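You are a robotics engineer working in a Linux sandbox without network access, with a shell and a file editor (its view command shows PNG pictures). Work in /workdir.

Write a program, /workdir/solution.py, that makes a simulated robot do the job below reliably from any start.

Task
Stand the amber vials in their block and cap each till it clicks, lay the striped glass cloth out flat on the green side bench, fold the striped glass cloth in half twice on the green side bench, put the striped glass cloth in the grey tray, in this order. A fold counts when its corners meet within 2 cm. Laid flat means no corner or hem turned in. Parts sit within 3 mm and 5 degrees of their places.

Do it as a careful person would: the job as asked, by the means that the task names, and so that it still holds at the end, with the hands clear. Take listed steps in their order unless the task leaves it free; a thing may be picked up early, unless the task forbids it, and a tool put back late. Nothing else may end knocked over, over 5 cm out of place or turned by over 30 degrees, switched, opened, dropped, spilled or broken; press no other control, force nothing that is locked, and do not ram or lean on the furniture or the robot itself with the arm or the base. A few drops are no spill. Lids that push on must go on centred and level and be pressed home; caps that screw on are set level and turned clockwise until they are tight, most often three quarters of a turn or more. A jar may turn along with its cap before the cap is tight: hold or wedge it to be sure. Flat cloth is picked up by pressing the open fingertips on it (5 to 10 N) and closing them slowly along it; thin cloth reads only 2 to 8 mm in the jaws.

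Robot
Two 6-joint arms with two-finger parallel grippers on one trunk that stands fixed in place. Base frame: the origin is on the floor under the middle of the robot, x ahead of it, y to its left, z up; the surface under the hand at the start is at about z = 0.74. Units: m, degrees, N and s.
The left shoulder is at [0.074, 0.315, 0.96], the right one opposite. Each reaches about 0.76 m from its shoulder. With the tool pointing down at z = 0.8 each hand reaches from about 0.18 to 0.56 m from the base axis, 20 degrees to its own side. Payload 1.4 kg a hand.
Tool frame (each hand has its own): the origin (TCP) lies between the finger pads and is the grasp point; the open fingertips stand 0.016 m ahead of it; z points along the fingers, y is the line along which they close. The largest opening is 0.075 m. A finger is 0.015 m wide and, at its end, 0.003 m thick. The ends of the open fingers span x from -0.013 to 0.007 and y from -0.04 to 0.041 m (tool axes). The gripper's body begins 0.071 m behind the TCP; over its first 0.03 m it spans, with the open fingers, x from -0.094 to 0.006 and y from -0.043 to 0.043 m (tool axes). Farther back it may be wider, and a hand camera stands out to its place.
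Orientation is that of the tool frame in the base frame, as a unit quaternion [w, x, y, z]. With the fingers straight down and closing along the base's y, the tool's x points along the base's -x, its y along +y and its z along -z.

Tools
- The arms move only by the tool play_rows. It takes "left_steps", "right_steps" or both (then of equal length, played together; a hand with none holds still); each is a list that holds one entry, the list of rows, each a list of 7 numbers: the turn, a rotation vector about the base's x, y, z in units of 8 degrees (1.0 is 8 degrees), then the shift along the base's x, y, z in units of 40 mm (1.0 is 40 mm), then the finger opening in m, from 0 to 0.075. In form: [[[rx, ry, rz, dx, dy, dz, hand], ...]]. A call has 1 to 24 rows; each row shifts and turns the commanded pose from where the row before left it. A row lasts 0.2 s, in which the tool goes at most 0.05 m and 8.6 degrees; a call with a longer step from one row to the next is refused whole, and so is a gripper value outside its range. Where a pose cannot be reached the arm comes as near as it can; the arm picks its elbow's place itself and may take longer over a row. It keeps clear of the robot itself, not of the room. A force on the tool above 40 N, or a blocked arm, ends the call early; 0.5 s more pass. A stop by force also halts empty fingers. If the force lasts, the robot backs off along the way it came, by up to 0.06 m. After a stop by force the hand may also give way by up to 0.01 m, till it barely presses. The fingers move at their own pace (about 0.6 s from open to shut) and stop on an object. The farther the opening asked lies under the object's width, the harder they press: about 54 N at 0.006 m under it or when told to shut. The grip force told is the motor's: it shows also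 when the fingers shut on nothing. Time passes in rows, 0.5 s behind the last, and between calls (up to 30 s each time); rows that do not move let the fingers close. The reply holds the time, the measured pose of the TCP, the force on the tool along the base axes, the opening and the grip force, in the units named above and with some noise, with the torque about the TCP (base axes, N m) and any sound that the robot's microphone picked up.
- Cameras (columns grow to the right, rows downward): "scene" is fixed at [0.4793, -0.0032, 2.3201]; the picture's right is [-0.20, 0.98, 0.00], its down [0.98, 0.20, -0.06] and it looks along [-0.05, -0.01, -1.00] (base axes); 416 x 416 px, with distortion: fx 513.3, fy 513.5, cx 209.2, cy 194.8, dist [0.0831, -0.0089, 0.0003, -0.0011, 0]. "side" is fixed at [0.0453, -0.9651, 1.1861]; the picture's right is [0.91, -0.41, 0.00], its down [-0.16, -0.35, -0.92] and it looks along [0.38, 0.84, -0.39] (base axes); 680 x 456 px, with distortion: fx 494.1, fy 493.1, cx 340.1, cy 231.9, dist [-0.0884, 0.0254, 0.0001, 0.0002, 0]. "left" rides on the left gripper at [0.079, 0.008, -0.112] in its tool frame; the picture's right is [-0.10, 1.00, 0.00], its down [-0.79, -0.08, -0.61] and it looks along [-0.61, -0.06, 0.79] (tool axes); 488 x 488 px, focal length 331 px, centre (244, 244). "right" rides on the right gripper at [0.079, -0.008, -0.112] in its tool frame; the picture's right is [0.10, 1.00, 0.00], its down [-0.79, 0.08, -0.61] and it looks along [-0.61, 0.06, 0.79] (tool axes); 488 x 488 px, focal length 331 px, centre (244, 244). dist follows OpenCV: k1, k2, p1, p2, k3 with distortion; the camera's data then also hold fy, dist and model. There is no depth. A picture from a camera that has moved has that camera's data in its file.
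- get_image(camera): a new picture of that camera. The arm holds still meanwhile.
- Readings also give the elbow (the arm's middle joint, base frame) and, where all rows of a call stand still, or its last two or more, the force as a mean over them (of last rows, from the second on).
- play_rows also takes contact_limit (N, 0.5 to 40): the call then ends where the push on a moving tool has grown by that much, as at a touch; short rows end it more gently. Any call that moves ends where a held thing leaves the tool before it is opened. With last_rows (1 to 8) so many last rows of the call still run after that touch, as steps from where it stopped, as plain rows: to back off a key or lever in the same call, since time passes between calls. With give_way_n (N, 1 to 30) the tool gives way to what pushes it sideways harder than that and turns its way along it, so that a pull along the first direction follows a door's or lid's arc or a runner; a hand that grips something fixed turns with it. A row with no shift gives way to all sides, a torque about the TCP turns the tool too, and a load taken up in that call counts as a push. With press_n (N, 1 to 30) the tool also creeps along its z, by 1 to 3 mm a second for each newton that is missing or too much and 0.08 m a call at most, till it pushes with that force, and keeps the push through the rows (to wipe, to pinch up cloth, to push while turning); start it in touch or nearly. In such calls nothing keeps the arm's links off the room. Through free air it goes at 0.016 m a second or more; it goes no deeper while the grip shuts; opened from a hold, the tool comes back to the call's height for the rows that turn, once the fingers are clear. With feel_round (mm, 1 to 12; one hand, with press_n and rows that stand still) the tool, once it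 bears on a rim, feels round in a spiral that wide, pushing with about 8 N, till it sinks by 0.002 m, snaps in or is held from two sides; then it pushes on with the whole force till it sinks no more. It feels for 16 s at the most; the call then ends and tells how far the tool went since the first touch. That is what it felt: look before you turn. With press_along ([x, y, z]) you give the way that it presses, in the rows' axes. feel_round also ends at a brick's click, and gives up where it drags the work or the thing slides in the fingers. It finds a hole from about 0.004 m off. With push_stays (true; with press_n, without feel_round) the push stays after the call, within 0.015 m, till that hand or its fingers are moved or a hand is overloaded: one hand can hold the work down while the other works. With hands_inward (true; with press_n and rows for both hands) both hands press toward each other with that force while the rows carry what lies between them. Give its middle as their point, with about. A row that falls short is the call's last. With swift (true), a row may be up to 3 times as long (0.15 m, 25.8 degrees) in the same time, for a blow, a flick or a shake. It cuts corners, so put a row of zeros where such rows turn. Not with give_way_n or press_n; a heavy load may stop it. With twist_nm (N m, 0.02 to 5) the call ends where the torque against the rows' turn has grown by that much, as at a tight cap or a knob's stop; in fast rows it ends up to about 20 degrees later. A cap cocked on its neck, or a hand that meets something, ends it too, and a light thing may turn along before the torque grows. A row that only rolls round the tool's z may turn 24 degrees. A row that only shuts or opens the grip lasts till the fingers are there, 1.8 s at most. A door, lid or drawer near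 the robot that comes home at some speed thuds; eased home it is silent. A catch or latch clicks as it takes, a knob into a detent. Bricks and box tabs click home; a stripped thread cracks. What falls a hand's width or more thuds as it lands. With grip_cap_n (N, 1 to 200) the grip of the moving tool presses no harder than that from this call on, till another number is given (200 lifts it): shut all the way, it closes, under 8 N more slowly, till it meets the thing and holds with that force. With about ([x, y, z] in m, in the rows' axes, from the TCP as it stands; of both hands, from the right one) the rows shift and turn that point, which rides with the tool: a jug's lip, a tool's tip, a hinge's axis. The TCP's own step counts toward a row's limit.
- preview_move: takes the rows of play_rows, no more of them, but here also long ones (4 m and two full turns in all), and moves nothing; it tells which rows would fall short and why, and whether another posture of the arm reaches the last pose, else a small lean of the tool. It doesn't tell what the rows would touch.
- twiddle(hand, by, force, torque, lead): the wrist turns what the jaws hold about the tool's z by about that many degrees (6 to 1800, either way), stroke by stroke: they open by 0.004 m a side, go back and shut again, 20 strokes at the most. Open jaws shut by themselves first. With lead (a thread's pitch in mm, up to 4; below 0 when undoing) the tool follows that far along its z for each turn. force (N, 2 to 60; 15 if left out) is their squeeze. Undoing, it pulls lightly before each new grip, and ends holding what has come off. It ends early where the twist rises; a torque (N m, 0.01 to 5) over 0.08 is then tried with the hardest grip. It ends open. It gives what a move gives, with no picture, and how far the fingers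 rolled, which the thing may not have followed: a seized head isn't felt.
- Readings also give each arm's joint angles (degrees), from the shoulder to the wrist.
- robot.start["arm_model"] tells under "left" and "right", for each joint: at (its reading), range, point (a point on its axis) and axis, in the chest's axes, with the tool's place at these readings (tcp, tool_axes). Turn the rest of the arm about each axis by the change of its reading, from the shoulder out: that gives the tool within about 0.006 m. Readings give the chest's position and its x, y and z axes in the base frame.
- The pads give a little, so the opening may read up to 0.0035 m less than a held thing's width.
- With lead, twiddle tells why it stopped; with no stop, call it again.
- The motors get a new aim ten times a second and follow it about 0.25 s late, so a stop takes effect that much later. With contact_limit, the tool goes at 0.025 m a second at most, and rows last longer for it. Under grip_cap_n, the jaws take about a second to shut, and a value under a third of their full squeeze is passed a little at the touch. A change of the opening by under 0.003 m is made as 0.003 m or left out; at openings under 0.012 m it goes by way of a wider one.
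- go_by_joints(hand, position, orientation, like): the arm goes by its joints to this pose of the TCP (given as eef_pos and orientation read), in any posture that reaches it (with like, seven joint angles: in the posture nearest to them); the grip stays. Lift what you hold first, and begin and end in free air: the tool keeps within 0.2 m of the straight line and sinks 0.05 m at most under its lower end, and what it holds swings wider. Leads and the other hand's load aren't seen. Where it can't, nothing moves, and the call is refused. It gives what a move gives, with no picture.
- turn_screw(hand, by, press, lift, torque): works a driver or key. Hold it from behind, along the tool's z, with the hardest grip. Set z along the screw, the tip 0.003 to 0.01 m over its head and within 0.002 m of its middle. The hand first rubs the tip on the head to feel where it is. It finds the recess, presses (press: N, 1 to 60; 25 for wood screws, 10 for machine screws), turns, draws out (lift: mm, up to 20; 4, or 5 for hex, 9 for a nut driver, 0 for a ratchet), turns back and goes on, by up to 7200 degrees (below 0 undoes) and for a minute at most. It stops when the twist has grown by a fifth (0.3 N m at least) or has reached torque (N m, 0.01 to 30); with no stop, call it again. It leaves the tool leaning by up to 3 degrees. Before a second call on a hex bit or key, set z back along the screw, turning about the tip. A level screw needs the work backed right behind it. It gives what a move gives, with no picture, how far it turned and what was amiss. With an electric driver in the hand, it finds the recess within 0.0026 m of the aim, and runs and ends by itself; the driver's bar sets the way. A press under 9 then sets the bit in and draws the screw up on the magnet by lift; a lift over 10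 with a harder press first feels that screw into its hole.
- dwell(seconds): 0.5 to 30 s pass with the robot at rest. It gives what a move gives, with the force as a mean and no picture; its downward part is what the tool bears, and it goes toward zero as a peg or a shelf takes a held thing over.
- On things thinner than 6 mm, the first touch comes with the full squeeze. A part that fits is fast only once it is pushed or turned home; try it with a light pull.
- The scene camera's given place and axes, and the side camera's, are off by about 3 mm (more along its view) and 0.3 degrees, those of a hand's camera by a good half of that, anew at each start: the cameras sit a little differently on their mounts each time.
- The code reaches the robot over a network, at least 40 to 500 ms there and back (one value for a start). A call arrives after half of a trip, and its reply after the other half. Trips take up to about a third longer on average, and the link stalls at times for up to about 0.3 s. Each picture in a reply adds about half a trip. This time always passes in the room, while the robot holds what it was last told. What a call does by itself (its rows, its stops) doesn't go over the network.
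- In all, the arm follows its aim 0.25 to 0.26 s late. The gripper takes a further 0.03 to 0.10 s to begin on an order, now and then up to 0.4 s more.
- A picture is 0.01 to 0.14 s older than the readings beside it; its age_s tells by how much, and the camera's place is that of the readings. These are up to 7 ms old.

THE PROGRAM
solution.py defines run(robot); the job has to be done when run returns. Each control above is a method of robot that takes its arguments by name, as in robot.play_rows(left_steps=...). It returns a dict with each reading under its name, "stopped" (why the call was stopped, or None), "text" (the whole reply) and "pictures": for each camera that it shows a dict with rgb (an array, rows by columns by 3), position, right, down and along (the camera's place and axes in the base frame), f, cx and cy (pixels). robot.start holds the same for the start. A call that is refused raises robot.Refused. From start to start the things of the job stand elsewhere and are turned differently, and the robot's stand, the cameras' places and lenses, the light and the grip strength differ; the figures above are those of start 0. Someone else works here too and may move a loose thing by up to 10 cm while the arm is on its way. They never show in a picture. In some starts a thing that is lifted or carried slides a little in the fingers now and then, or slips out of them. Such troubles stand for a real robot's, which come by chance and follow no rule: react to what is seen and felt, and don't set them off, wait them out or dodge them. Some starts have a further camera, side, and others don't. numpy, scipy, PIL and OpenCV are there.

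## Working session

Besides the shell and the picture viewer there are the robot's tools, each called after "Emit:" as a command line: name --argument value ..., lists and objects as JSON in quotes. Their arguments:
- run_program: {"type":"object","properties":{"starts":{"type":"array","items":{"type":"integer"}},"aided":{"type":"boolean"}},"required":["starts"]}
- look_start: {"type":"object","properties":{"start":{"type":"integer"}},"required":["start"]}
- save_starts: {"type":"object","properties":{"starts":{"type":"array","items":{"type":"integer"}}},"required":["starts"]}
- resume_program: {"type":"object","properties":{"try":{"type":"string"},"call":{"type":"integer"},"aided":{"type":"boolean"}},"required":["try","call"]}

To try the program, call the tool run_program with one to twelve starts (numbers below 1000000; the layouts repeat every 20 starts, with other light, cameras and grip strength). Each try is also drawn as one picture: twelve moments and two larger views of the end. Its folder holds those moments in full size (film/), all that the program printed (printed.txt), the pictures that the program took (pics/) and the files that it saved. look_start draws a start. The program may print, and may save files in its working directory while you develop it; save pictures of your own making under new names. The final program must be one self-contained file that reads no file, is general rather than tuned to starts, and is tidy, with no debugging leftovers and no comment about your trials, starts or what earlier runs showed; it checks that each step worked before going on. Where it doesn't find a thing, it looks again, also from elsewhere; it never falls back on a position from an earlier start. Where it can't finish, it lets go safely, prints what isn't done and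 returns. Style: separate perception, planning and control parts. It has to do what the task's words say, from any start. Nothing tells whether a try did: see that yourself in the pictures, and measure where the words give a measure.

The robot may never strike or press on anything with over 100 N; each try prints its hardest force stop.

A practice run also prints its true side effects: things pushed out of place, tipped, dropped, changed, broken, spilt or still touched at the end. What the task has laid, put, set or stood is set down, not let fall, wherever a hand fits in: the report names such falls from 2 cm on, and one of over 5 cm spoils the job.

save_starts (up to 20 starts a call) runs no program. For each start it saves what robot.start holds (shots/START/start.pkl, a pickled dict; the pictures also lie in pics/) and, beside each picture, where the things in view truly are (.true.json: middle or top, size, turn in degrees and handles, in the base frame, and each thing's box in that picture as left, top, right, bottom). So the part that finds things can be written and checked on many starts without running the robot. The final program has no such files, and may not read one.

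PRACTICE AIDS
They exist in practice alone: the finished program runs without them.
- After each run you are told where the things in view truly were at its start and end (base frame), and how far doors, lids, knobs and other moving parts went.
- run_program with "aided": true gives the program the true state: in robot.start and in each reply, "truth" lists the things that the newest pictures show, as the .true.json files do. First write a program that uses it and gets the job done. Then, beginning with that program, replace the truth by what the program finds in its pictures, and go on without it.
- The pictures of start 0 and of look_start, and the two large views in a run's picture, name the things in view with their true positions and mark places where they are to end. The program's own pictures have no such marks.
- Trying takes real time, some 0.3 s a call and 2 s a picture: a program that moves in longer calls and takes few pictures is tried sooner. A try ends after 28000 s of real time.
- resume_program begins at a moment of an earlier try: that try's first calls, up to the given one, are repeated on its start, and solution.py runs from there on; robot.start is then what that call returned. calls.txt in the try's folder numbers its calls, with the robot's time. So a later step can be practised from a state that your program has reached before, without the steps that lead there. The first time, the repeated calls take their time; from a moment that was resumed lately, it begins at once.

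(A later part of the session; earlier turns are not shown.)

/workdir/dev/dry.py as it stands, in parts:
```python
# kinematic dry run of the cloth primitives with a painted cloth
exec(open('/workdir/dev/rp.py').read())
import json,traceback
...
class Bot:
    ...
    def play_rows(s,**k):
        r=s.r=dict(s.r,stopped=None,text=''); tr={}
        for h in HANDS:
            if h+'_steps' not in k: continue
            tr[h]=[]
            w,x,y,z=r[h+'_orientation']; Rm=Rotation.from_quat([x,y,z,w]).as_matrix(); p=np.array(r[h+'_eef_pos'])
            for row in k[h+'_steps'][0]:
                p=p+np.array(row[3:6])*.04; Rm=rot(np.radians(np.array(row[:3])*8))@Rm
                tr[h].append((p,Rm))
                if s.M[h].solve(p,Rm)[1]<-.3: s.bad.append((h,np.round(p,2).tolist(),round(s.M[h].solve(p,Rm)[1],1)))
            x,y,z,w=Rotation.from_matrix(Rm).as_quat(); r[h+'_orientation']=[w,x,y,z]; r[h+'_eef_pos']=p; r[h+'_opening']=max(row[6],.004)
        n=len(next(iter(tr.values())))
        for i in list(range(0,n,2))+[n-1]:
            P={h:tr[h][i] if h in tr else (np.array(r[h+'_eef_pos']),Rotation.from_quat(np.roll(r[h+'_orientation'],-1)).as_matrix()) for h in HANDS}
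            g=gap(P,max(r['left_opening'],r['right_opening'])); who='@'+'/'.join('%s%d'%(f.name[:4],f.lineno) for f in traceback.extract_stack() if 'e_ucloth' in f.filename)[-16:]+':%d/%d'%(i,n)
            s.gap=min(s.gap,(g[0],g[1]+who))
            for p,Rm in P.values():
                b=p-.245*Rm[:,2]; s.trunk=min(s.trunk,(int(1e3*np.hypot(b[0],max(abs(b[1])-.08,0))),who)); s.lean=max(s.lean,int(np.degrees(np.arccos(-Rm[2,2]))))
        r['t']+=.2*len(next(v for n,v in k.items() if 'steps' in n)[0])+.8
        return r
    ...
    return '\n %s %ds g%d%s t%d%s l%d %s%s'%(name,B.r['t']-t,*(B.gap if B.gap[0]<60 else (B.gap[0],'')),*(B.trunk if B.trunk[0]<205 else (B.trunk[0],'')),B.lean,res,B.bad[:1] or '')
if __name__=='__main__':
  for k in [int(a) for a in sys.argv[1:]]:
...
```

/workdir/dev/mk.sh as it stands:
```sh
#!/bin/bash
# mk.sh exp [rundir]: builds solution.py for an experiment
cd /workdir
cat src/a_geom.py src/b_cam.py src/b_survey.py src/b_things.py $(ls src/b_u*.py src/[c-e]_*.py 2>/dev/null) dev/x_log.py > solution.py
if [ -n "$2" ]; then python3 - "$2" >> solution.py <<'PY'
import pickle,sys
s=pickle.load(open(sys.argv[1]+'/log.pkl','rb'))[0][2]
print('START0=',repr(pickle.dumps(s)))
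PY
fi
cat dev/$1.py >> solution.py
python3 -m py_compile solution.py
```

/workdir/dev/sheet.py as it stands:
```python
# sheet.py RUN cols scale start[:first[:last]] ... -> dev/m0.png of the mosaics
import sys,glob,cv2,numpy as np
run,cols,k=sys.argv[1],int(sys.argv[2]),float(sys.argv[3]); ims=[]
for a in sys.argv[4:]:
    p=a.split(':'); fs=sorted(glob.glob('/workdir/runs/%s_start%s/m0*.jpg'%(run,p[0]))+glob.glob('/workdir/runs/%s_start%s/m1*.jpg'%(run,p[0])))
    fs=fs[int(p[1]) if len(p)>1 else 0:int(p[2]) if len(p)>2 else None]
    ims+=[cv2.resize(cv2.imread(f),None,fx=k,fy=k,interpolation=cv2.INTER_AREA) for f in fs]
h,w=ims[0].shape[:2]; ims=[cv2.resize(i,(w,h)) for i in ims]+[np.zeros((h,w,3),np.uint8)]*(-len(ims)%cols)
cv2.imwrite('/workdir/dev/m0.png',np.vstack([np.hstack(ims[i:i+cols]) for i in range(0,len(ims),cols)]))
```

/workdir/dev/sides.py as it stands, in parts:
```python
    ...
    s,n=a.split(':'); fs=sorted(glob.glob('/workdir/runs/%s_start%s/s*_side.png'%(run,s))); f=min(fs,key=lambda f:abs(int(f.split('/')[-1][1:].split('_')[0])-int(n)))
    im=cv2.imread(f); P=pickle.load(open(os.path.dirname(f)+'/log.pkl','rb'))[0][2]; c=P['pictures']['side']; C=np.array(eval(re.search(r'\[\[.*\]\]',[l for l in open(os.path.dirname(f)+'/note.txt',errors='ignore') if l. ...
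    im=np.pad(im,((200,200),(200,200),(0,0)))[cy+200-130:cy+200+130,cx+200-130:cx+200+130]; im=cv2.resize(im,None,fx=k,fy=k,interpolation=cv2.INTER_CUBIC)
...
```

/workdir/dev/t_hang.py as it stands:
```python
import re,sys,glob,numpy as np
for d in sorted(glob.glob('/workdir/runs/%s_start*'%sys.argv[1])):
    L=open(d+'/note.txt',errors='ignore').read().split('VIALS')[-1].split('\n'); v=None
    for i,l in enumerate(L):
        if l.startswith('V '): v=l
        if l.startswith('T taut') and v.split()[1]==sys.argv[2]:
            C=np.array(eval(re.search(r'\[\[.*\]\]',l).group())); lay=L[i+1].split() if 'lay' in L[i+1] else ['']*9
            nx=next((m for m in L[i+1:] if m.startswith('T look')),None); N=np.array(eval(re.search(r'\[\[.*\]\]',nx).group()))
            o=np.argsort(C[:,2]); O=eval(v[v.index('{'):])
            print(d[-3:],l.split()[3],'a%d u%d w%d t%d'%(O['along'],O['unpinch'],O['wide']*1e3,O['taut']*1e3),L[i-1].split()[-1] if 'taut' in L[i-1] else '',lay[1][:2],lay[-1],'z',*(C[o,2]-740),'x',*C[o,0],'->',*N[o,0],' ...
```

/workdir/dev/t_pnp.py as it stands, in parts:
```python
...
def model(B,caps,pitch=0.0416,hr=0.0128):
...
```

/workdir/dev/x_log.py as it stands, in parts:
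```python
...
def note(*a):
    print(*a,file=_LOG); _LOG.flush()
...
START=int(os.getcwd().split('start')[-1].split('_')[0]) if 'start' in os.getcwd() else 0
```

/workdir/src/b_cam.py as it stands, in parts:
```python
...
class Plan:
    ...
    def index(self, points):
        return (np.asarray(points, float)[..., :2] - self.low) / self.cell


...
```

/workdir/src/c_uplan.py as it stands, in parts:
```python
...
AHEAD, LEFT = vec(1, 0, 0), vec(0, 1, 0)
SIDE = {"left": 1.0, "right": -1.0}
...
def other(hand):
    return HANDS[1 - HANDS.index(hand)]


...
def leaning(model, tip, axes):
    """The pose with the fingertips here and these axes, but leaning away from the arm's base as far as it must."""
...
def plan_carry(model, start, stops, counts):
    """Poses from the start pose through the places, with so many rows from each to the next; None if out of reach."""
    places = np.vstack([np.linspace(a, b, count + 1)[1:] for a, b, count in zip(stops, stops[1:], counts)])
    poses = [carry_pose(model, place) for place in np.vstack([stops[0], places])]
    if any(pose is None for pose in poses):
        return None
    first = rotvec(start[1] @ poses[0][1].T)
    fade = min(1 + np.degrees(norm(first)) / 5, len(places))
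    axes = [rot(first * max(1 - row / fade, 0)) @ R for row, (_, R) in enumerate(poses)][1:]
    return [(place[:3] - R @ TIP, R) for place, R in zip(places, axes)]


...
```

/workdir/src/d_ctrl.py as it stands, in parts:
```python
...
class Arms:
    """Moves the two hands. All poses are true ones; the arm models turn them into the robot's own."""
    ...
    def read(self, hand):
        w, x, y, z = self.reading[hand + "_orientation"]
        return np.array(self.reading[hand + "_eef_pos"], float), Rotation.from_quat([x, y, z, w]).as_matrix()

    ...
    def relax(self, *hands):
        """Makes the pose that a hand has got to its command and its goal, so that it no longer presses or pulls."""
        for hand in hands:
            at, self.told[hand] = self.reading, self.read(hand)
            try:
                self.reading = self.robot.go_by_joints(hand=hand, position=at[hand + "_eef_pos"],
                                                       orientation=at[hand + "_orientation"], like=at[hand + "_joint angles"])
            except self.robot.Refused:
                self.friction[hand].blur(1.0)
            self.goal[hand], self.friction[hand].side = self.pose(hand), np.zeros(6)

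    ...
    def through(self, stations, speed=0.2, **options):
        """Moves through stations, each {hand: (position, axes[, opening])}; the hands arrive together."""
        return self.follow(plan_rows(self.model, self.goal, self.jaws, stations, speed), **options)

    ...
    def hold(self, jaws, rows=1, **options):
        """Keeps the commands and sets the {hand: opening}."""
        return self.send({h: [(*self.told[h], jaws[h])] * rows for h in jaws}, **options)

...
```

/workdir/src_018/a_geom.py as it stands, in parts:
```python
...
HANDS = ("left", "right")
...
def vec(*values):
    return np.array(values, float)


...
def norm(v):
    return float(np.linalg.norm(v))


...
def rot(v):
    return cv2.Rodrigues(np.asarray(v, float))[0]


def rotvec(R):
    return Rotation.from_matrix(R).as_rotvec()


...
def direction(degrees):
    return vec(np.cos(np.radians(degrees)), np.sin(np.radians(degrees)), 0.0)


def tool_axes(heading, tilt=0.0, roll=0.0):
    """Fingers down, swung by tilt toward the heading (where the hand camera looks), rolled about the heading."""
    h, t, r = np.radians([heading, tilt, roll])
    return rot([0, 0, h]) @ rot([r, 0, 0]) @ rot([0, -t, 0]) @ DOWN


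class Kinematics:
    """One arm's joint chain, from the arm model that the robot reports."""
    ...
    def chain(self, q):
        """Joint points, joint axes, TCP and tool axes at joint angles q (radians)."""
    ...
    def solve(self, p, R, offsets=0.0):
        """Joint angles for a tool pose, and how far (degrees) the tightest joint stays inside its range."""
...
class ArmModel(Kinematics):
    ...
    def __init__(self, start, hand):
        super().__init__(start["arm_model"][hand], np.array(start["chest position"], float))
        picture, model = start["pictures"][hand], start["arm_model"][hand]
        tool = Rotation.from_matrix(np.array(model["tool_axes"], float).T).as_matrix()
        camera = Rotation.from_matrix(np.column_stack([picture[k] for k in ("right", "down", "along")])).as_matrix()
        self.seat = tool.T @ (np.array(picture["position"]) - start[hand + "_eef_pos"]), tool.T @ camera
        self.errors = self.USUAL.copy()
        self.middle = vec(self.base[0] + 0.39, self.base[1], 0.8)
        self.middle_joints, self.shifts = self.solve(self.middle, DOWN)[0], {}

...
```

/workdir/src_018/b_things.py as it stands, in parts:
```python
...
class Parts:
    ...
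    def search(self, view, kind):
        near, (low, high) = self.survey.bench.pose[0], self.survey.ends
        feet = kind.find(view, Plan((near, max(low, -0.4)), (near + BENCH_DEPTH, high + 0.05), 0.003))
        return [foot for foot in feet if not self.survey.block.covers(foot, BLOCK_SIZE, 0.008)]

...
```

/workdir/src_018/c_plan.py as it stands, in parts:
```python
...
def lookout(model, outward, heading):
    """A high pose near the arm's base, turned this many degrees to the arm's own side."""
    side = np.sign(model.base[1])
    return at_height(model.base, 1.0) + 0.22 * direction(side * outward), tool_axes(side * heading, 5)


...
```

View /workdir/dev/m0.png

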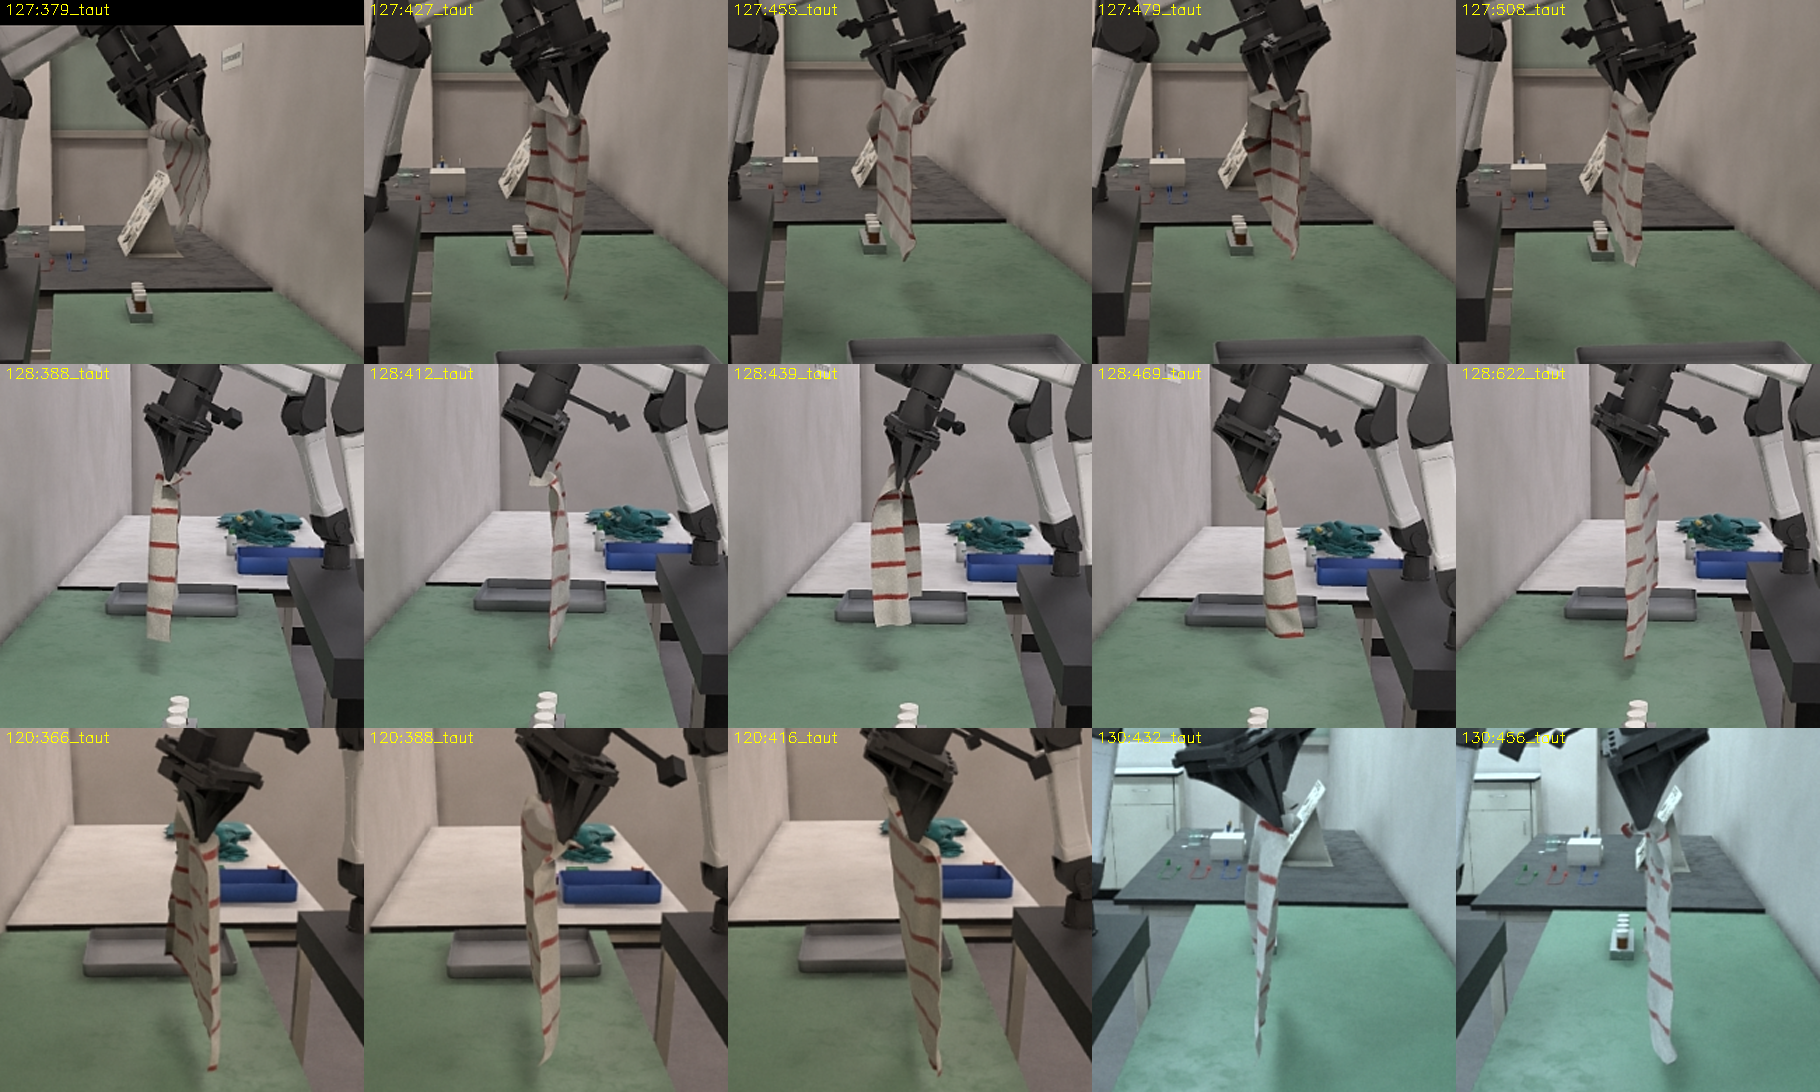

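```bash
cd /workdir; cat > dev/t_clear.py <<'E'
exec(open('/workdir/dev/rp.py').read())
def pose(r,h): return np.array(r[h+'_eef_pos']),Rotation.from_quat(np.roll(r[h+'_orientation'],-1)).as_matrix()
def segs(m,p,R):
    P=m.chain(m.solve(p,R)[0])[0]; w=p+R@m.wrist_in_tool
    return dict(up=(P[1],P[2]),fore=(P[2],P[3]),l4=(P[3],w),l5=(w,p-.1*R[:,2]),fin=(p-.1*R[:,2],p),cam=(p+R@vec(.079,0,-.112),)*2)
def dist(a,b): return np.linalg.norm(np.linspace(*a,25)[:,None]-np.linspace(*b,25)[None],axis=2).min()
if __name__=='__main__':
  for d in sorted(glob.glob('/workdir/runs/020_start*')):
    L=pickle.load(open(d+'/log.pkl','rb')); s=L[0][2]; M={h:Kinematics(s['arm_model'][h],np.array(s['chest position'])) for h in HANDS}; k=0
    for n,(name,a,r) in enumerate(L):
        t=' '.join(v for key,v in r.items() if 'out of reach' in key)
        if not t: continue
        k+=1
        if k>1 and k!=4: continue
        P={h:pose(r,h) for h in HANDS}; S={h:segs(M[h],*P[h]) for h in HANDS}
        if 'other arm' in t:
            D=sorted((int(dist(S['left'][a],S['right'][b])*1e3),a,b) for a in S['left'] for b in S['right'])
            print(d[-3:],n,t[t.index('short'):][:16],*[(np.round(P[h][0]*1e3).astype(int).tolist(),int(np.degrees(np.arccos(-P[h][1][2,2])))) for h in HANDS],D[:4])
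        else:
            for h in HANDS:
                if any(h in key and 'out of reach' in key for key in r): print(d[-3:],n,h,t[18:45],t[t.index('short'):][:16],np.round(P[h][0]*1e3).astype(int),np.round(P[h][1][:,2],2),np.round(P[h][1][:,0],2),'wrist',np.round(S[h]['l4'][0]*1e3),np.round(S[h]['l4'][1]*1e3),r[h+'_joint angles'])
E
python3 dev/t_clear.py; python3 - <<'E'
import pickle
L=pickle.load(open('/workdir/runs/020_start120/log.pkl','rb')); print(L[435][2]['text'][:1500]); print(L[0][2]['arm_model']['left'])
E
```

```text
120 435 short by 0.038 m ([295, 16, 891], 13) ([590, -50, 771], 28) [(174, 'l4', 'fore'), (174, 'l5', 'fore'), (192, 'fin', 'cam'), (192, 'fin', 'fore')]
120 468 short by 0.026 m ([286, 5, 886], 25) ([594, -49, 772], 29) [(185, 'l4', 'fore'), (185, 'l5', 'fore'), (189, 'l4', 'up'), (189, 'l5', 'up')]
123 344 left arm can't take that pose fr short by 0.0 m a [339 152 776] [ 0.13 -0.07 -0.99] [-0.15 -0.99  0.06] wrist [ 314.  211. 1011.] [324. 208. 938.] [19.3, 20.2, 0.0, 134.8, 16.7, 88.5, 101.0]
125 153 left arm would meet the robot's  short by 0.004 m [249 269 766] [ 0.1   0.02 -0.99] [-0.99 -0.06 -0.1 ] wrist [ 269.  269. 1010.] [276. 268. 936.] [8.3, 11.0, 0.0, 148.9, 14.5, 91.9, 11.7]
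125 310 left e arm would meet the robot' short by 0.01 m  [197 211 879] [ 0.03 -0.01 -1.  ] [0.31 0.95 0.  ] wrist [ 177.  172. 1119.] [ 178.  170. 1045.] [47.8, -18.0, 0.0, 143.2, 53.2, 91.0, -60.4]
125 310 right e arm would meet the robot' short by 0.01 m  [ 202 -295  880] [ 0.09 -0.03 -1.  ] [-0.43  0.9  -0.07] wrist [ 198. -328. 1122.] [ 205. -330. 1049.] [-11.5, -27.3, 0.0, 147.7, 54.0, 90.6, 52.9]
128 670 short by 0.008 m ([567, 50, 767], 24) ([284, -8, 902], 13) [(178, 'fore', 'l5'), (179, 'fore', 'l4'), (186, 'cam', 'fin'), (189, 'fore', 'fin')]
128 703 short by 0.042 m ([573, 47, 770], 25) ([277, -2, 899], 23) [(187, 'fore', 'l5'), (188, 'fore', 'l4'), (192, 'cam', 'fin'), (193, 'up', 'l5')]
129 553 short by 0.034 m ([276, 14, 895], 12) ([589, -42, 771], 30) [(180, 'l4', 'fore'), (180, 'l5', 'fore'), (195, 'fin', 'fore'), (197, 'l4', 'up')]
130 477 short by 0.037 m ([569, 120, 774], 16) ([292, 22, 905], 11) [(189, 'fore', 'l4'), (189, 'fore', 'l5'), (196, 'up', 'l5'), (197, 'up', 'l4')]
130 511 short by 0.019 m ([573, 121, 772], 17) ([290, 45, 896], 23) [(180, 'fore', 'l4'), (180, 'fore', 'l5'), (181, 'up', 'l4'), (181, 'up', 'l5')]
134 432 left e arm would meet the robot' short by 0.017 m [212 273 822] [-0.05  0.04 -1.  ] [-0.57  0.82  0.06] wrist [ 250.  229. 1059.] [245. 231. 985.] [20.3, -1.8, 0.0, 146.4, 38.9, 91.0, -34.9]
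134 481 left e arm would meet the robot' short by 0.019 m [213 270 823] [-0.05  0.04 -1.  ] [-0.52  0.85  0.06] wrist [ 249.  224. 1060.] [245. 225. 986.] [22.1, -1.7, 0.0, 145.9, 39.5, 91.1, -36.1]
136 440 short by 0.034 m ([297, 22, 892], 13) ([568, -42, 766], 25) [(158, 'l4', 'fore'), (158, 'l5', 'fore'), (173, 'fin', 'cam'), (179, 'fin', 'fore')]
136 477 short by 0.008 m ([293, 34, 895], 23) ([572, -42, 764], 26) [(186, 'l4', 'fore'), (186, 'l5', 'fore'), (187, 'fin', 'cam'), (197, 'l4', 'up')]
139 501 short by 0.011 m ([289, 11, 904], 15) ([577, -65, 766], 25) [(185, 'l4', 'fore'), (185, 'l5', 'fore'), (195, 'fin', 'cam'), (197, 'l5', 'up')]
139 539 short by 0.024 m ([284, -12, 897], 27) ([593, -62, 779], 27) [(185, 'l4', 'fore'), (185, 'l5', 'fore'), (187, 'l4', 'up'), (187, 'l5', 'up')]
t: 581.8
left_eef_pos: [0.2952, 0.0165, 0.8912]
left_orientation: [0.114, 0.02, 0.993, 0.0]
left_force: [-0.5, 1.1, 0.5]
left_ft_torque: [0.01, -0.01, 0.0]
left_opening: 0.0499
left_gripper_force: 0.1
left_joint angles: [49.8, 21.9, 0.0, 97.7, 51.7, 99.8, 46.8]
left_elbow: [0.1359, 0.209, 1.205]
left hand out of reach, approached as far as the arm can: row 7 (row 7: the arm would meet the other arm; short by 0.038 m and 3.0 degrees)
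right_eef_pos: [0.5904, -0.0495, 0.771]
right_orientation: [0.249, 0.019, 0.968, 0.007]
right_force: [-0.8, 0.0, 0.6]
right_ft_torque: [0.02, 0.03, 0.0]
right_opening: 0.0499
right_gripper_force: 0.0
right_joint angles: [26.9, 69.7, 0.0, 44.8, 39.2, 102.4, 26.3]
right_elbow: [0.299, -0.179, 1.052]
left joints allow a turn about the tool's z of: [0.0, -70.0]
chest position: [0.0, 0.0001, 0.96]
chest axes: [[1.0, 0.0, 0.0], [0.0, 1.0, 0.0], [0.0, 0.0, 1.0]]
{'at': [-46.85, 3.77, 0.0, 103.46, 72.54, 91.07, -46.69], 'range': [[-148.0, 173.0], [-88.0, 118.0], [0.0, 0.0], [2.0, 175.0], [-88.0, 88.0], [2.0, 178.0], [-118.0, 118.0]], 'point': [[0.06, 0.3, -0.0409], [0.0737, 0.3146, 0.0], [0.0737, 0.3146, 0.0], [0.0856, 0.3272, 0.2634], [0.2578, 0.5109, 0.2482], [0.285, 0.54, 0.1744], [0.2576, 0.5117, 0.1389]], 'axis': [[0.0, 0.0, -1.0], [-0.7296, 0.6839, 0.0], [0.0, 0.0, 0.0], [-0.7296, 0.6839, 0.0], [-0.7296, 0.6839, 0.0], [0.6839, 0.7296, 0.0041], [0.0108, -0.0158, 0.9998]], 'slides': [False, False, False, False, False, False, False], 'tcp': [0.2122, 0.5136, 0.0084], 'tool_axes': [[-0.9999, -0.003, 0.0107], [-0.0028, 0.9999, 0.0158], [-0.0108, 0.0158, -0.9998]]}
```

```bash
cd /workdir; ls -d runs/01[5-8]*| tr '\n' ' '; for d in runs/017*; do echo $d; grep -a "^T \|lifted" $d/note.txt | tail -12 | cut -c1-200; done | head -60; cat dev/e11.py | head -60
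```

```text
runs/015_start100 runs/016_start24 runs/016_start4 runs/016_start44 runs/016_start64 runs/017_start44 runs/018_start18 runs/018_start21 runs/018_start29 runs/018_start38 runs/018_start49 runs/018_start50 runs/018_start58 runs/018_start64 runs/018_start69 runs/018_start78 runs/018_start85 runs/018_start9 runs/017_start44
  lifted ('right', 0.0035)
  lifted ('right', 0.002)
  lifted ('right', 0.0043)
  lifted ('right', 0.0047)
  lifted ('right', 0.0023)
  lifted ('right', 0.0016)
exec(open('/workdir/dev/x_cloth.py').read())
def go(R):
    x=X(R,'016'); F=x.F; A=x.A; M=x.M
    c=x.corners('start'); h='right'
    for k,(wide,press) in enumerate([(.075,7),(.04,15),(.06,4),(.075,14),(.04,7),(.025,7)]):
        p=vec(c[:,0].mean()+.055,c[:,1].mean()+(-.1,0,-.05)[k%3],.74,0)
        F.pinch({h:p},wide,press); x.snap(h,'p%d'%k); F.carry({h:p+(0,0,.07,0)}); x.corners('up%d'%k,[h])
        x.unpinch({h:p},wide); F.carry({h:p+(0,0,.07,0)}); c=x.corners('down%d'%k,[h])
```

```bash
cd /workdir; for d in runs/016_start*; do echo $d; grep -a "^T " $d/note.txt | tail -7 | cut -c1-170; done; for d in runs/018*; do if grep -aqi "fold" $d/note.txt; then echo $d;  grep -a -i -A14 "fold" $d/note.txt | grep -a "^T \|lifted\|old" | tail -8 | cut -c1-170; fi; done
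```

```text
runs/016_start24
runs/016_start4
runs/016_start44
runs/016_start64
```

```bash
cd /workdir; for d in runs/016_start*; do echo $d; tail -9 $d/note.txt | cut -c1-190; done; for d in runs/018*; do echo -n "$d: "; tail -3 $d/note.txt | head -2 | cut -c1-100 | tr '\n' ' '; echo; done
```

```text
runs/016_start24
    ~~~~~~~^^^^^^^^
  File "solution.py", line 1129, in pinch
    self.carry({h: place + (0, 0, 0.06, 0) for h, place in places.items()}, speed=0.22, jaws=wide)
    ~~~~~~~~~~^^^^^^^^^^^^^^^^^^^^^^^^^^^^^^^^^^^^^^^^^^^^^^^^^^^^^^^^^^^^^^^^^^^^^^^^^^^^^^^^^^^^
  File "solution.py", line 1124, in carry
    raise Trouble("the hands were stopped: " + stopped)
<run_path>.Trouble: the hands were stopped: left hand out of reach, approached as far as the arm can

real time 197.5771119594574
runs/016_start4
met # 129 t 208.5 [[311, -328, 742], [315, -289, 742], [297, 98, 760], [290, 136, 741]] 0.5 top 0.77 [0.002, 0.002]
fold1 # 138 t 222.0 [[311, -329, 742], [315, -293, 743], [295, 115, 749], [290, 137, 741]] 0.5 top 0.769 [0.0751, 0.0751]
  pressed ('right', array([-1.2515, -0.5492,  2.0466]), array([-0.7, -2. ,  5.8]))
  shut ('right', array([-1.4641,  0.8063,  2.0732]), 0.0024)
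  lifted ('right', 0.0024)
mid # 148 t 242.7 [[315, -102, 790], [336, -99, 798], [321, -78, 805], [322, -98, 793]] 0.06 top 1.034 [0.0751, 0.0024]
laid # 152 t 248.8 [[297, -56, 741], [316, -64, 741], [293, -53, 755], [300, -57, 743]] 0.25 top 0.777 [0.0751, 0.0024]
fold2 # 160 t 257.4 [[297, -56, 741], [316, -64, 741], [293, -53, 754], [300, -57, 743]] 0.26 top 0.774 [0.0751, 0.0751]
real time 461.3081650733948
runs/016_start44
met # 137 t 189.2 [[305, -322, 748], [308, -312, 767], [308, 135, 773], [298, 143, 741]] 0.5 top 0.774 [0.0023, 0.002]
fold1 # 146 t 201.4 [[305, -323, 743], [306, -318, 746], [307, 138, 767], [298, 144, 741]] 0.51 top 0.767 [0.0745, 0.0749]
  pressed ('right', array([ 0.1111, -0.3733,  1.8012]), array([ 0.4, -0.9,  5.5]))
  shut ('right', array([-0.1949,  1.4357,  1.851 ]), 0.002)
  lifted ('right', 0.002)
mid # 156 t 219.9 [[441, -163, 743], [354, -105, 791], [353, -64, 794], [423, -39, 741]] 0.12 top 1.038 [0.0745, 0.002]
laid # 160 t 225.2 [[415, -158, 741], [341, -47, 742], [316, -41, 752], [424, -30, 741]] 0.24 top 0.798 [0.0745, 0.002]
fold2 # 168 t 232.7 [[415, -158, 741], [341, -47, 742], [316, -40, 752], [424, -30, 741]] 0.25 top 0.797 [0.0745, 0.0749]
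real time 408.30111026763916
runs/016_start64
met # 137 t 190.1 [[267, -344, 747], [301, -328, 751], [316, 100, 759], [280, 107, 741]] 0.49 top 0.778 [0.002, 0.0021]
fold1 # 146 t 198.1 [[266, -345, 742], [284, -349, 742], [309, 99, 743], [280, 107, 741]] 0.51 top 0.76 [0.0746, 0.0748]
  pressed ('right', array([-0.0935,  0.74  ,  2.1361]), array([-0.1, -0.7,  7.2]))
  shut ('right', array([-0.3976,  1.4728,  1.847 ]), 0.0018)
  lifted ('right', 0.0018)
mid # 156 t 214.9 [[413, -141, 741], [411, -155, 801], [338, -110, 788], [398, -88, 741]] 0.11 top 1.034 [0.0746, 0.0018]
laid # 160 t 219.8 [[437, -191, 752], [407, -113, 748], [337, -97, 741], [431, -99, 741]] 0.22 top 0.797 [0.0746, 0.0018]
fold2 # 168 t 226.7 [[437, -192, 752], [406, -113, 749], [337, -97, 741], [431, -99, 741]] 0.23 top 0.796 [0.0746, 0.075]
real time 375.36152935028076
runs/018_start18: T end # 304 t None [[608,-361,751],[643,-344,745],[664,-372,757],[668,-361,752]] 0.24 top 0.776 d01, T end # 306 t None [[608,-361,751],[643,-344,745],[664,-372,757],[668,-361,752]] 0.24 top 0.776 d01, 
runs/018_start21: T end # 427 t None [[605,247,747],[284,245,748],[290,-222,749],[606,-208,741]] 0.94 top 0.757 d01,32 T end # 429 t None [[605,247,747],[284,245,748],[290,-222,749],[606,-208,741]] 0.94 top 0.757 d01,32 
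runs/018_start29: T end # 354 t None [[330,15,741],[388,-91,746],[290,48,755],[363,55,769]] 0.23 top 0.811 d01,32,03,1 T end # 356 t None [[330,15,741],[388,-91,746],[290,48,755],[363,55,769]] 0.23 top 0.811 d01,32,03,1 
runs/018_start38: T end # 456 t None [[151,109,54],[337,65,1],[227,15,1],[280,40,1]] 0.15 top 0.092 d01,32,03,12,02,13 T end # 458 t None [[151,109,54],[337,65,1],[227,15,1],[280,40,1]] 0.15 top 0.092 d01,32,03,12,02,13 
runs/018_start49: T end # 369 t None [[568,-569,777],[623,-550,746],[645,-509,747],[506,-514,745]] 0.26 top 0.8 d01,32 T end # 371 t None [[568,-569,777],[623,-550,746],[645,-509,747],[506,-514,745]] 0.26 top 0.8 d01,32 
runs/018_start50: T end # 395 t None [[373,102,742],[371,409,755],[226,314,744],[290,266,759]] 0.21 top 0.8 d01,32,03, T end # 397 t None [[373,102,742],[371,409,755],[226,314,744],[290,266,759]] 0.21 top 0.8 d01,32,03, 
runs/018_start58: T end # 449 t None [[58,-162,53],[203,31,47],[324,-5,1],[367,-92,11]] 0.22 top 0.078 d01,32,03,12,02 T end # 451 t None [[58,-162,53],[203,31,47],[324,-5,1],[367,-92,11]] 0.22 top 0.078 d01,32,03,12,02 
runs/018_start64: T end # 360 t None [[277,-6,6],[224,47,52],[62,164,125],[194,-44,47]] 0.18 top 0.175 d01,32,03,12,02 T end # 362 t None [[277,-6,6],[225,47,52],[62,164,125],[194,-44,47]] 0.18 top 0.175 d01,32,03,12,02 
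runs/018_start69: T end # 381 t None [[244,-258,741],[402,-82,752],[366,28,745],[395,-270,748]] 0.26 top 0.779 d01,32, T end # 383 t None [[244,-258,741],[402,-82,752],[366,28,745],[395,-270,748]] 0.26 top 0.779 d01,32, 
runs/018_start78: T end # 380 t None [[555,6,750],[437,-66,753],[384,1,757],[422,7,741]] 0.24 top 0.783 d01,32,03,12,0 T end # 382 t None [[555,6,750],[437,-66,753],[384,1,757],[422,7,741]] 0.24 top 0.783 d01,32,03,12,0 
runs/018_start85: T end # 359 t None [[337,-97,745],[373,-50,751],[317,-233,794],[253,-214,782]] 0.24 top 0.822 d01,32 T end # 361 t None [[337,-97,745],[373,-50,751],[317,-233,794],[253,-214,782]] 0.24 top 0.822 d01,32 
runs/018_start9: T end # 375 t None [[217,-196,754],[233,-194,776],[395,-87,747],[384,-118,747]] 0.23 top 0.81 d01,32 T end # 377 t None [[217,-196,754],[233,-194,776],[395,-87,747],[384,-118,747]] 0.23 top 0.81 d01,32 
```

```bash
cd /workdir
cat > dev/e15.py <<'E'
import re
def go(R):
    rng=np.random.default_rng(START); A=Arms(R); M={h:Kinematics(R.start['arm_model'][h],np.array(R.start['chest position'])) for h in HANDS}; out=[]
    class K:
        def __init__(s,m): s.m=m; s.radial=m.radial
        def margin(s,p,R): return s.m.solve(p,R)[1]
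    far=HANDS[START%2]; near=other(far); sf=SIDE[far]; t0=time.time()
    A.through([{h:lookout(A.model[h],45,45) for h in HANDS}]); A.through([{near:(*lookout(A.model[near],25,10),.06)}])
    while time.time()-t0<400:
        mode=rng.choice(['nf','nf','nf','side']); z=rng.choice([.835,.835,.95])
        if mode=='nf': phi=rng.uniform(0,50)*sf; tipf=vec(rng.uniform(.48,.66),sf*rng.uniform(-.06,.16),z); axf=tool_axes(phi,rng.uniform(-5,15))
        else: phi=rng.uniform(45,90)*sf; tipf=vec(rng.uniform(.36,.52),sf*rng.uniform(0,.1),z); axf=tool_axes(phi-180*sf,rng.uniform(0,40)) if abs(phi)>65 else tool_axes(phi,rng.uniform(-20,0))
        F=leaning(K(M[far]),tipf,axf)
        if F is None or F[0][2]<.83: continue
        if A.through([{far:(*F,.06)}]): continue
        A.hold({far:.06},rows=2)
        for _ in range(10):
            s=rng.uniform(.18,.32) if mode=='nf' else rng.uniform(.05,.12); ph=phi+rng.uniform(-5,5)
            tn=tipf-s*direction(ph); way=-sf*LEFT if mode=='nf' else -direction(ph)
            axn=tool_axes(ph,rng.uniform(0,40))
            path=[leaning(K(M[near]),tn+k*way,axn) for k in np.r_[.2,np.arange(.12,-.101,-.01)]]
            if None in path: path=path[:[p is None for p in path].index(True)]
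            if len(path)<8: continue
            P=[A.read(near)]+path; rows=[[*map(float,np.degrees(rotvec(b[1]@a[1].T))/8),*map(float,(b[0]-a[0])/.04),.06] for a,b in zip(P,P[1:])]
            try: r=R.r.preview_move(**{near+'_steps':[rows]})
            except R.Refused as e: note('refused',e); continue
            out.append(dict(path=path,text=r['text'],far=far,F=A.read(far),mode=mode))
    pickle.dump((R.log[0][2],out),open('probe.pkl','wb'))
E
sed -i 's/if None in path: /if any(p is None for p in path): /' dev/e15.py; dev/mk.sh e15
```

```text
(no output)
```

Emit:
run_program --starts '[100,101]' --aided true

```text
start 100: the program ran to its end; ended at 319 s after 710 calls; force stops 0; side effects: none; picture: runs/021_start100/film.png
truly, at the start (base frame, m): amber vial middle [0.515, 0.42, 0.766], turned 52.0 degrees; amber vial middle [0.289, 0.198, 0.766], turned 8.0 degrees; amber vial middle [0.665, 0.475, 0.766], turned -99.0 degrees; amber vial middle [0.597, 0.507, 0.766], turned 42.0 degrees; white snap cap middle [0.367, 0.4, 0.746], turned 42.0 degrees; white snap cap middle [0.497, 0.167, 0.746], turned -69.0 degrees; white snap cap middle [0.316, 0.267, 0.746], turned 51.0 degrees; white snap cap middle [0.392, 0.197, 0.746], turned -103.0 degrees; striped glass cloth middle [0.489, -0.044, 0.763], its own corners [[0.587, -0.025, 0.741], [0.57, -0.131, 0.741], [0.483, -0.042, 0.785], [0.416, 0.075, 0.742]], 23% lying open; green side bench top [0.542, 0.01, 0.74], turned -90.0 degrees; grey tray top [0.472, -0.409, 0.744], turned -94.0 degrees; long vial block middle [0.442, 0.38, 0.751], turned -90.0 degrees
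truly, at the end (base frame, m): amber vial middle [0.515, 0.42, 0.766], turned 52.0 degrees; amber vial middle [0.289, 0.198, 0.766], turned 8.0 degrees; amber vial middle [0.665, 0.475, 0.766], turned -99.0 degrees; amber vial middle [0.597, 0.507, 0.766], turned 42.0 degrees; white snap cap middle [0.367, 0.4, 0.746], turned 42.0 degrees; white snap cap middle [0.497, 0.167, 0.746], turned -69.0 degrees; white snap cap middle [0.316, 0.267, 0.746], turned 51.0 degrees; white snap cap middle [0.392, 0.197, 0.746], turned -103.0 degrees; striped glass cloth middle [0.489, -0.044, 0.763], its own corners [[0.587, -0.025, 0.741], [0.57, -0.131, 0.741], [0.483, -0.042, 0.785], [0.416, 0.075, 0.742]], 23% lying open; green side bench top [0.542, 0.01, 0.74], turned -90.0 degrees; grey tray top [0.472, -0.409, 0.744], turned -94.0 degrees; grey tray middle [0.472, -0.409, 0.755], turned -94.0 degrees; long vial block middle [0.442, 0.38, 0.751], turned -90.0 degrees

start 101: the program ran to its end; ended at 332 s after 734 calls; force stops 0; side effects: none; picture: runs/021_start101/film.png
truly, at the start (base frame, m): amber vial middle [0.39, 0.589, 0.766], turned -47.0 degrees; amber vial middle [0.596, 0.54, 0.766], turned -127.0 degrees; amber vial middle [0.554, 0.588, 0.766], turned 1.0 degrees; amber vial middle [0.515, 0.471, 0.766], turned -142.0 degrees; white snap cap middle [0.446, 0.196, 0.746], turned 1.0 degrees; white snap cap middle [0.294, 0.512, 0.746], turned -32.0 degrees; white snap cap middle [0.317, 0.378, 0.746], turned 79.0 degrees; white snap cap middle [0.262, 0.36, 0.746], turned 68.0 degrees; striped glass cloth middle [0.484, 0.062, 0.76], its own corners [[0.588, 0.021, 0.741], [0.509, -0.054, 0.762], [0.453, 0.102, 0.785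], [0.49, 0.187, 0.741]], 23% lying open; green side bench top [0.542, 0.01, 0.74], turned -90.0 degrees; grey tray top [0.496, -0.39, 0.744], turned -80.0 degrees; long vial block middle [0.442, 0.38, 0.751], turned -90.0 degrees
truly, at the end (base frame, m): amber vial middle [0.39, 0.589, 0.766], turned -47.0 degrees; amber vial middle [0.596, 0.54, 0.766], turned -127.0 degrees; amber vial middle [0.554, 0.588, 0.766], turned 1.0 degrees; amber vial middle [0.515, 0.471, 0.766], turned -142.0 degrees; white snap cap middle [0.446, 0.196, 0.746], turned 1.0 degrees; white snap cap middle [0.294, 0.512, 0.746], turned -32.0 degrees; white snap cap middle [0.317, 0.378, 0.746], turned 79.0 degrees; white snap cap middle [0.262, 0.36, 0.746], turned 68.0 degrees; striped glass cloth middle [0.484, 0.062, 0.76], its own corners [[0.588, 0.021, 0.741], [0.509, -0.054, 0.762], [0.453, 0.102, 0.785], [0.49, 0.187, 0.741]], 23% lying open; green side bench top [0.542, 0.01, 0.74], turned -90.0 degrees; grey tray top [0.496, -0.39, 0.744], turned -80.0 degrees; long vial block middle [0.442, 0.38, 0.751], turned -90.0 degrees; grey tray middle [0.496, -0.39, 0.755], turned -80.0 degrees
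```

```bash
cd /workdir; python3 - <<'E'
import pickle,collections,re
for s in (100,101):
    st,out=pickle.load(open('runs/021_start%d/probe.pkl'%s,'rb')); print(len(out),collections.Counter((o['mode'],'other arm' in o['text'],'body' in o['text']) for o in out))
for o in [o for o in out if 'other arm' in o['text']][:2]+out[:1]: print(o['text'][:900]); print()
E
```

```text
590 Counter({(np.str_('nf'), True, False): 234, (np.str_('nf'), False, False): 198, (np.str_('side'), True, False): 125, (np.str_('nf'), False, True): 28, (np.str_('side'), False, False): 5})
610 Counter({(np.str_('nf'), False, False): 264, (np.str_('nf'), True, False): 204, (np.str_('side'), True, False): 111, (np.str_('side'), False, True): 17, (np.str_('nf'), False, True): 12, (np.str_('side'), False, False): 2})
left hand would fall short: row 22, 23, 24 (row 22: the arm would meet the other arm; short by 0.007 m and 0.0 degrees; no clear posture reaches the last pose from here; it does with the tool turned by [-14.0, 4.0, -4.0] degrees about the base axes)

left hand would fall short: row 22, 23, 24 (row 22: the arm would meet the other arm; short by 0.003 m and 0.0 degrees; no clear posture reaches the last pose from here; it does with the tool turned by [-14.0, 5.0, -3.0] degrees about the base axes)

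left hand would fall short: row 22, 23, 24 (row 22: the arm would meet the other arm; short by 0.007 m and 0.0 degrees; no clear posture reaches the last pose from here; it does with the tool turned by [-14.0, 4.0, -4.0] degrees about the base axes)
```

```bash
cd /workdir; cat > dev/t_probe4.py <<'E'
exec(open('/workdir/dev/t_clear.py').read().split("if __name__")[0])
import re,collections
B=[];FREE=[];BODY=[]
for s in (100,101):
    st,out=pickle.load(open('/workdir/runs/021_start%d/probe.pkl'%s,'rb')); M={h:Kinematics(st['arm_model'][h],np.array(st['chest position'])) for h in HANDS}
    for o in out:
        far=o['far']; near=other(far); m=re.search(r'\(row (\d+): the arm would meet the (other arm|robot.s body); short by ([\d.]+) m and ([\d.]+)',o['text'])
        if not m:
            if 'fall short' not in o['text']: FREE.append((far,o['F'],o['path'][-1],o['mode']))
            continue
        k=int(m[1])-1; d=float(m[3])
        if k<2 or d>.0101 or float(m[4])>1: continue
        a,b=o['path'][k-1],o['path'][k]; u=1-d/.01
        (B if m[2]=='other arm' else BODY).append((far,o['F'],(a[0]+u*(b[0]-a[0]),b[1]),o['mode']))
if __name__=='__main__':
  print(len(B),len(FREE),len(BODY))
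  res=collections.defaultdict(list)
  for far,F,N,mode in B:
    Sf,Sn=segs(M[far],*F),segs(M[other(far)],*N); D=sorted((int(dist(Sf[a],Sn[b])*1e3),a,b) for a in Sf for b in Sn); res[(far[0],str(mode),)+D[0][1:]].append(D[0][0])
  for k,v in sorted(res.items()): print(k,len(v),np.percentile(v,[0,25,50,75,100]).astype(int))
E
python3 dev/t_probe4.py
```

```text
491 469 2
('l', 'nf', 'cam', 'fin') 102 [ 37  84 103 121 166]
('l', 'nf', 'cam', 'l4') 1 [115 115 115 115 115]
('l', 'nf', 'cam', 'l5') 14 [ 62  78  86  96 132]
('l', 'nf', 'fore', 'l4') 55 [ 93 125 140 156 179]
('l', 'nf', 'up', 'l4') 5 [148 151 153 153 158]
('l', 'side', 'cam', 'l4') 3 [ 91 101 111 113 116]
('l', 'side', 'cam', 'l5') 40 [28 44 56 61 87]
('l', 'side', 'fin', 'fin') 35 [ 12  48  68  95 151]
('l', 'side', 'l4', 'l4') 8 [133 138 142 144 148]
('r', 'nf', 'cam', 'fin') 86 [ 39  80  93 121 161]
('r', 'nf', 'cam', 'l5') 7 [ 78  84  91  97 115]
('r', 'nf', 'fore', 'fore') 4 [ 81 105 114 116 119]
('r', 'nf', 'fore', 'l4') 50 [ 80 114 129 153 182]
('r', 'nf', 'up', 'fore') 1 [132 132 132 132 132]
('r', 'nf', 'up', 'l4') 4 [136 141 145 149 154]
('r', 'side', 'cam', 'l4') 2 [102 102 103 104 105]
('r', 'side', 'cam', 'l5') 33 [26 33 47 61 76]
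('r', 'side', 'fin', 'fin') 26 [  4  58  85 107 134]
('r', 'side', 'l4', 'l4') 15 [125 133 137 144 152]
```

```bash
cd /workdir; cat > dev/t_probe5.py <<'E'
exec(open('/workdir/dev/t_probe4.py').read().split("if __name__")[0])
def frames(m,p,R):
    q=m.solve(p,R)[0]; Rm=np.eye(3); sh=np.zeros(3); out=[]
    for j in range(6):
        P=Rm@m.points[j]+sh; Rm=Rm@rot(q[j]*m.axes[j]); sh=P-Rm@m.points[j]; out.append((P,Rm))
    return [out[1],out[2],out[3],(p,R)]
m=M['left']; print(m.points-m.points[0],m.tcp-m.points[0],m.wrist-m.points[0])
P=m.points
init=[(0,(P[2]-P[1])*s,.05) for s in (.5,1)]+[(1,(P[3]-P[2])*s,.05) for s in (.0,.3,.6,.9)]+[(2,(m.wrist-P[3])*s,.05) for s in (0,.8)]+[(3,vec(*a),.04) for a in ((0,0,-.16),(0,0,-.1),(.08,0,-.11),(-.06,.03,-.07),(-.06,-.03,-.07),(0,0,-.01))]
link=[i[0] for i in init]; x0=np.array([[*i[1],i[2]] for i in init])
def pack(S):
    F=[[frames(M[h],*(f if h==far else n)) for h in HANDS] for far,f,n,_ in S]
    return np.array([[[a[k][0] for k in link] for a in s] for s in F]),np.array([[[a[k][1] for k in link] for a in s] for s in F])
DB,DF=pack(B),pack(FREE)
def gaps(x,D,soft=0,who=False):
    c=D[0]+np.einsum('nhkij,kj->nhki',D[1],x[:,:3]); d=(np.linalg.norm(c[:,0,:,None]-c[:,1,None],axis=-1)-x[:,3][:,None]-x[:,3]).reshape(len(c),-1)
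    if who: return d.argmin(1)
    return d.min(1) if not soft else -soft*np.log(np.exp(-d/soft).sum(1))
x=x0
for soft in (.015,.006,.002,0):
    x=least_squares(lambda v:np.r_[gaps(v.reshape(-1,4),DB,soft),np.minimum(gaps(v.reshape(-1,4),DF,soft),0),.03*(v-x0.ravel())],x.ravel(),loss='soft_l1',f_scale=.004,max_nfev=40).x.reshape(-1,4)
    print(soft,np.round(np.percentile(gaps(x,DB)*1e3,[0,5,25,50,75,95,100])),np.round(np.percentile(gaps(x,DF)*1e3,[0,1,5])))
w=gaps(x,DB,who=True); cnt=np.bincount(np.r_[w//len(x),w%len(x)],minlength=len(x))
for k,v,c in zip(link,x,cnt): print(k,np.round(v*1e3),c)
pickle.dump((link,x),open('/workdir/dev/spheres.pkl','wb'))
E
python3 dev/t_probe5.py
```

```text
Traceback (most recent call last):
  File "/workdir/dev/t_probe5.py", line 1, in <module>
    exec(open('/workdir/dev/t_probe4.py').read().split("if __name__")[0])
    ~~~~^^^^^^^^^^^^^^^^^^^^^^^^^^^^^^^^^^^^^^^^^^^^^^^^^^^^^^^^^^^^^^^^^
  File "<string>", line 1
    exec(open('/workdir/dev/t_clear.py').read().split("
                                                      ^
SyntaxError: unterminated string literal (detected at line 1)
```

```bash
cd /workdir; sed -i '1s/.*/exec(open("\/workdir\/dev\/t_probe4.py").read().split("\\nif __name__")[0])/' dev/t_probe5.py; python3 dev/t_probe5.py
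```

```text
[[ 0.     0.     0.   ]
 [ 0.02  -0.     0.041]
 [ 0.02  -0.     0.305]
 [-0.04  -0.     0.55 ]
 [-0.079  0.     0.624]
 [-0.04  -0.035  0.624]] [ 0.004 -0.166  0.624] [-0.04   0.     0.624]
0.015 [-4.  2.  6. 10. 13. 18. 32.] [0. 2. 8.]
0.006 [-6. -3.  0.  2.  4.  8. 14.] [-7. -1.  2.]
0.002 [-7. -5. -1.  0.  2.  5. 12.] [-10.  -3.   1.]
0 [-8. -5. -2.  0.  2.  5. 13.] [-11.  -3.   1.]
0 [ 12.   1. 244.  63.] 19
0 [-101.    2.  314.  121.] 17
1 [-12.  78.  40.   6.] 44
1 [-18. -70.  42.  17.] 59
1 [-57.  -1. 139.  45.] 78
1 [-54. -31. 248.  30.] 40
2 [12. -0. 13. 55.] 83
2 [-46.  -2.  69.  46.] 432
3 [ -28.  -24. -116.    4.] 25
3 [ -59.   28. -141.   31.] 27
3 [  95.   -9. -113.   12.] 90
3 [-140.   25.  -68.   -1.] 24
3 [-58. -23. -93.  10.] 31
3 [-51. -19.  21.  18.] 13
```

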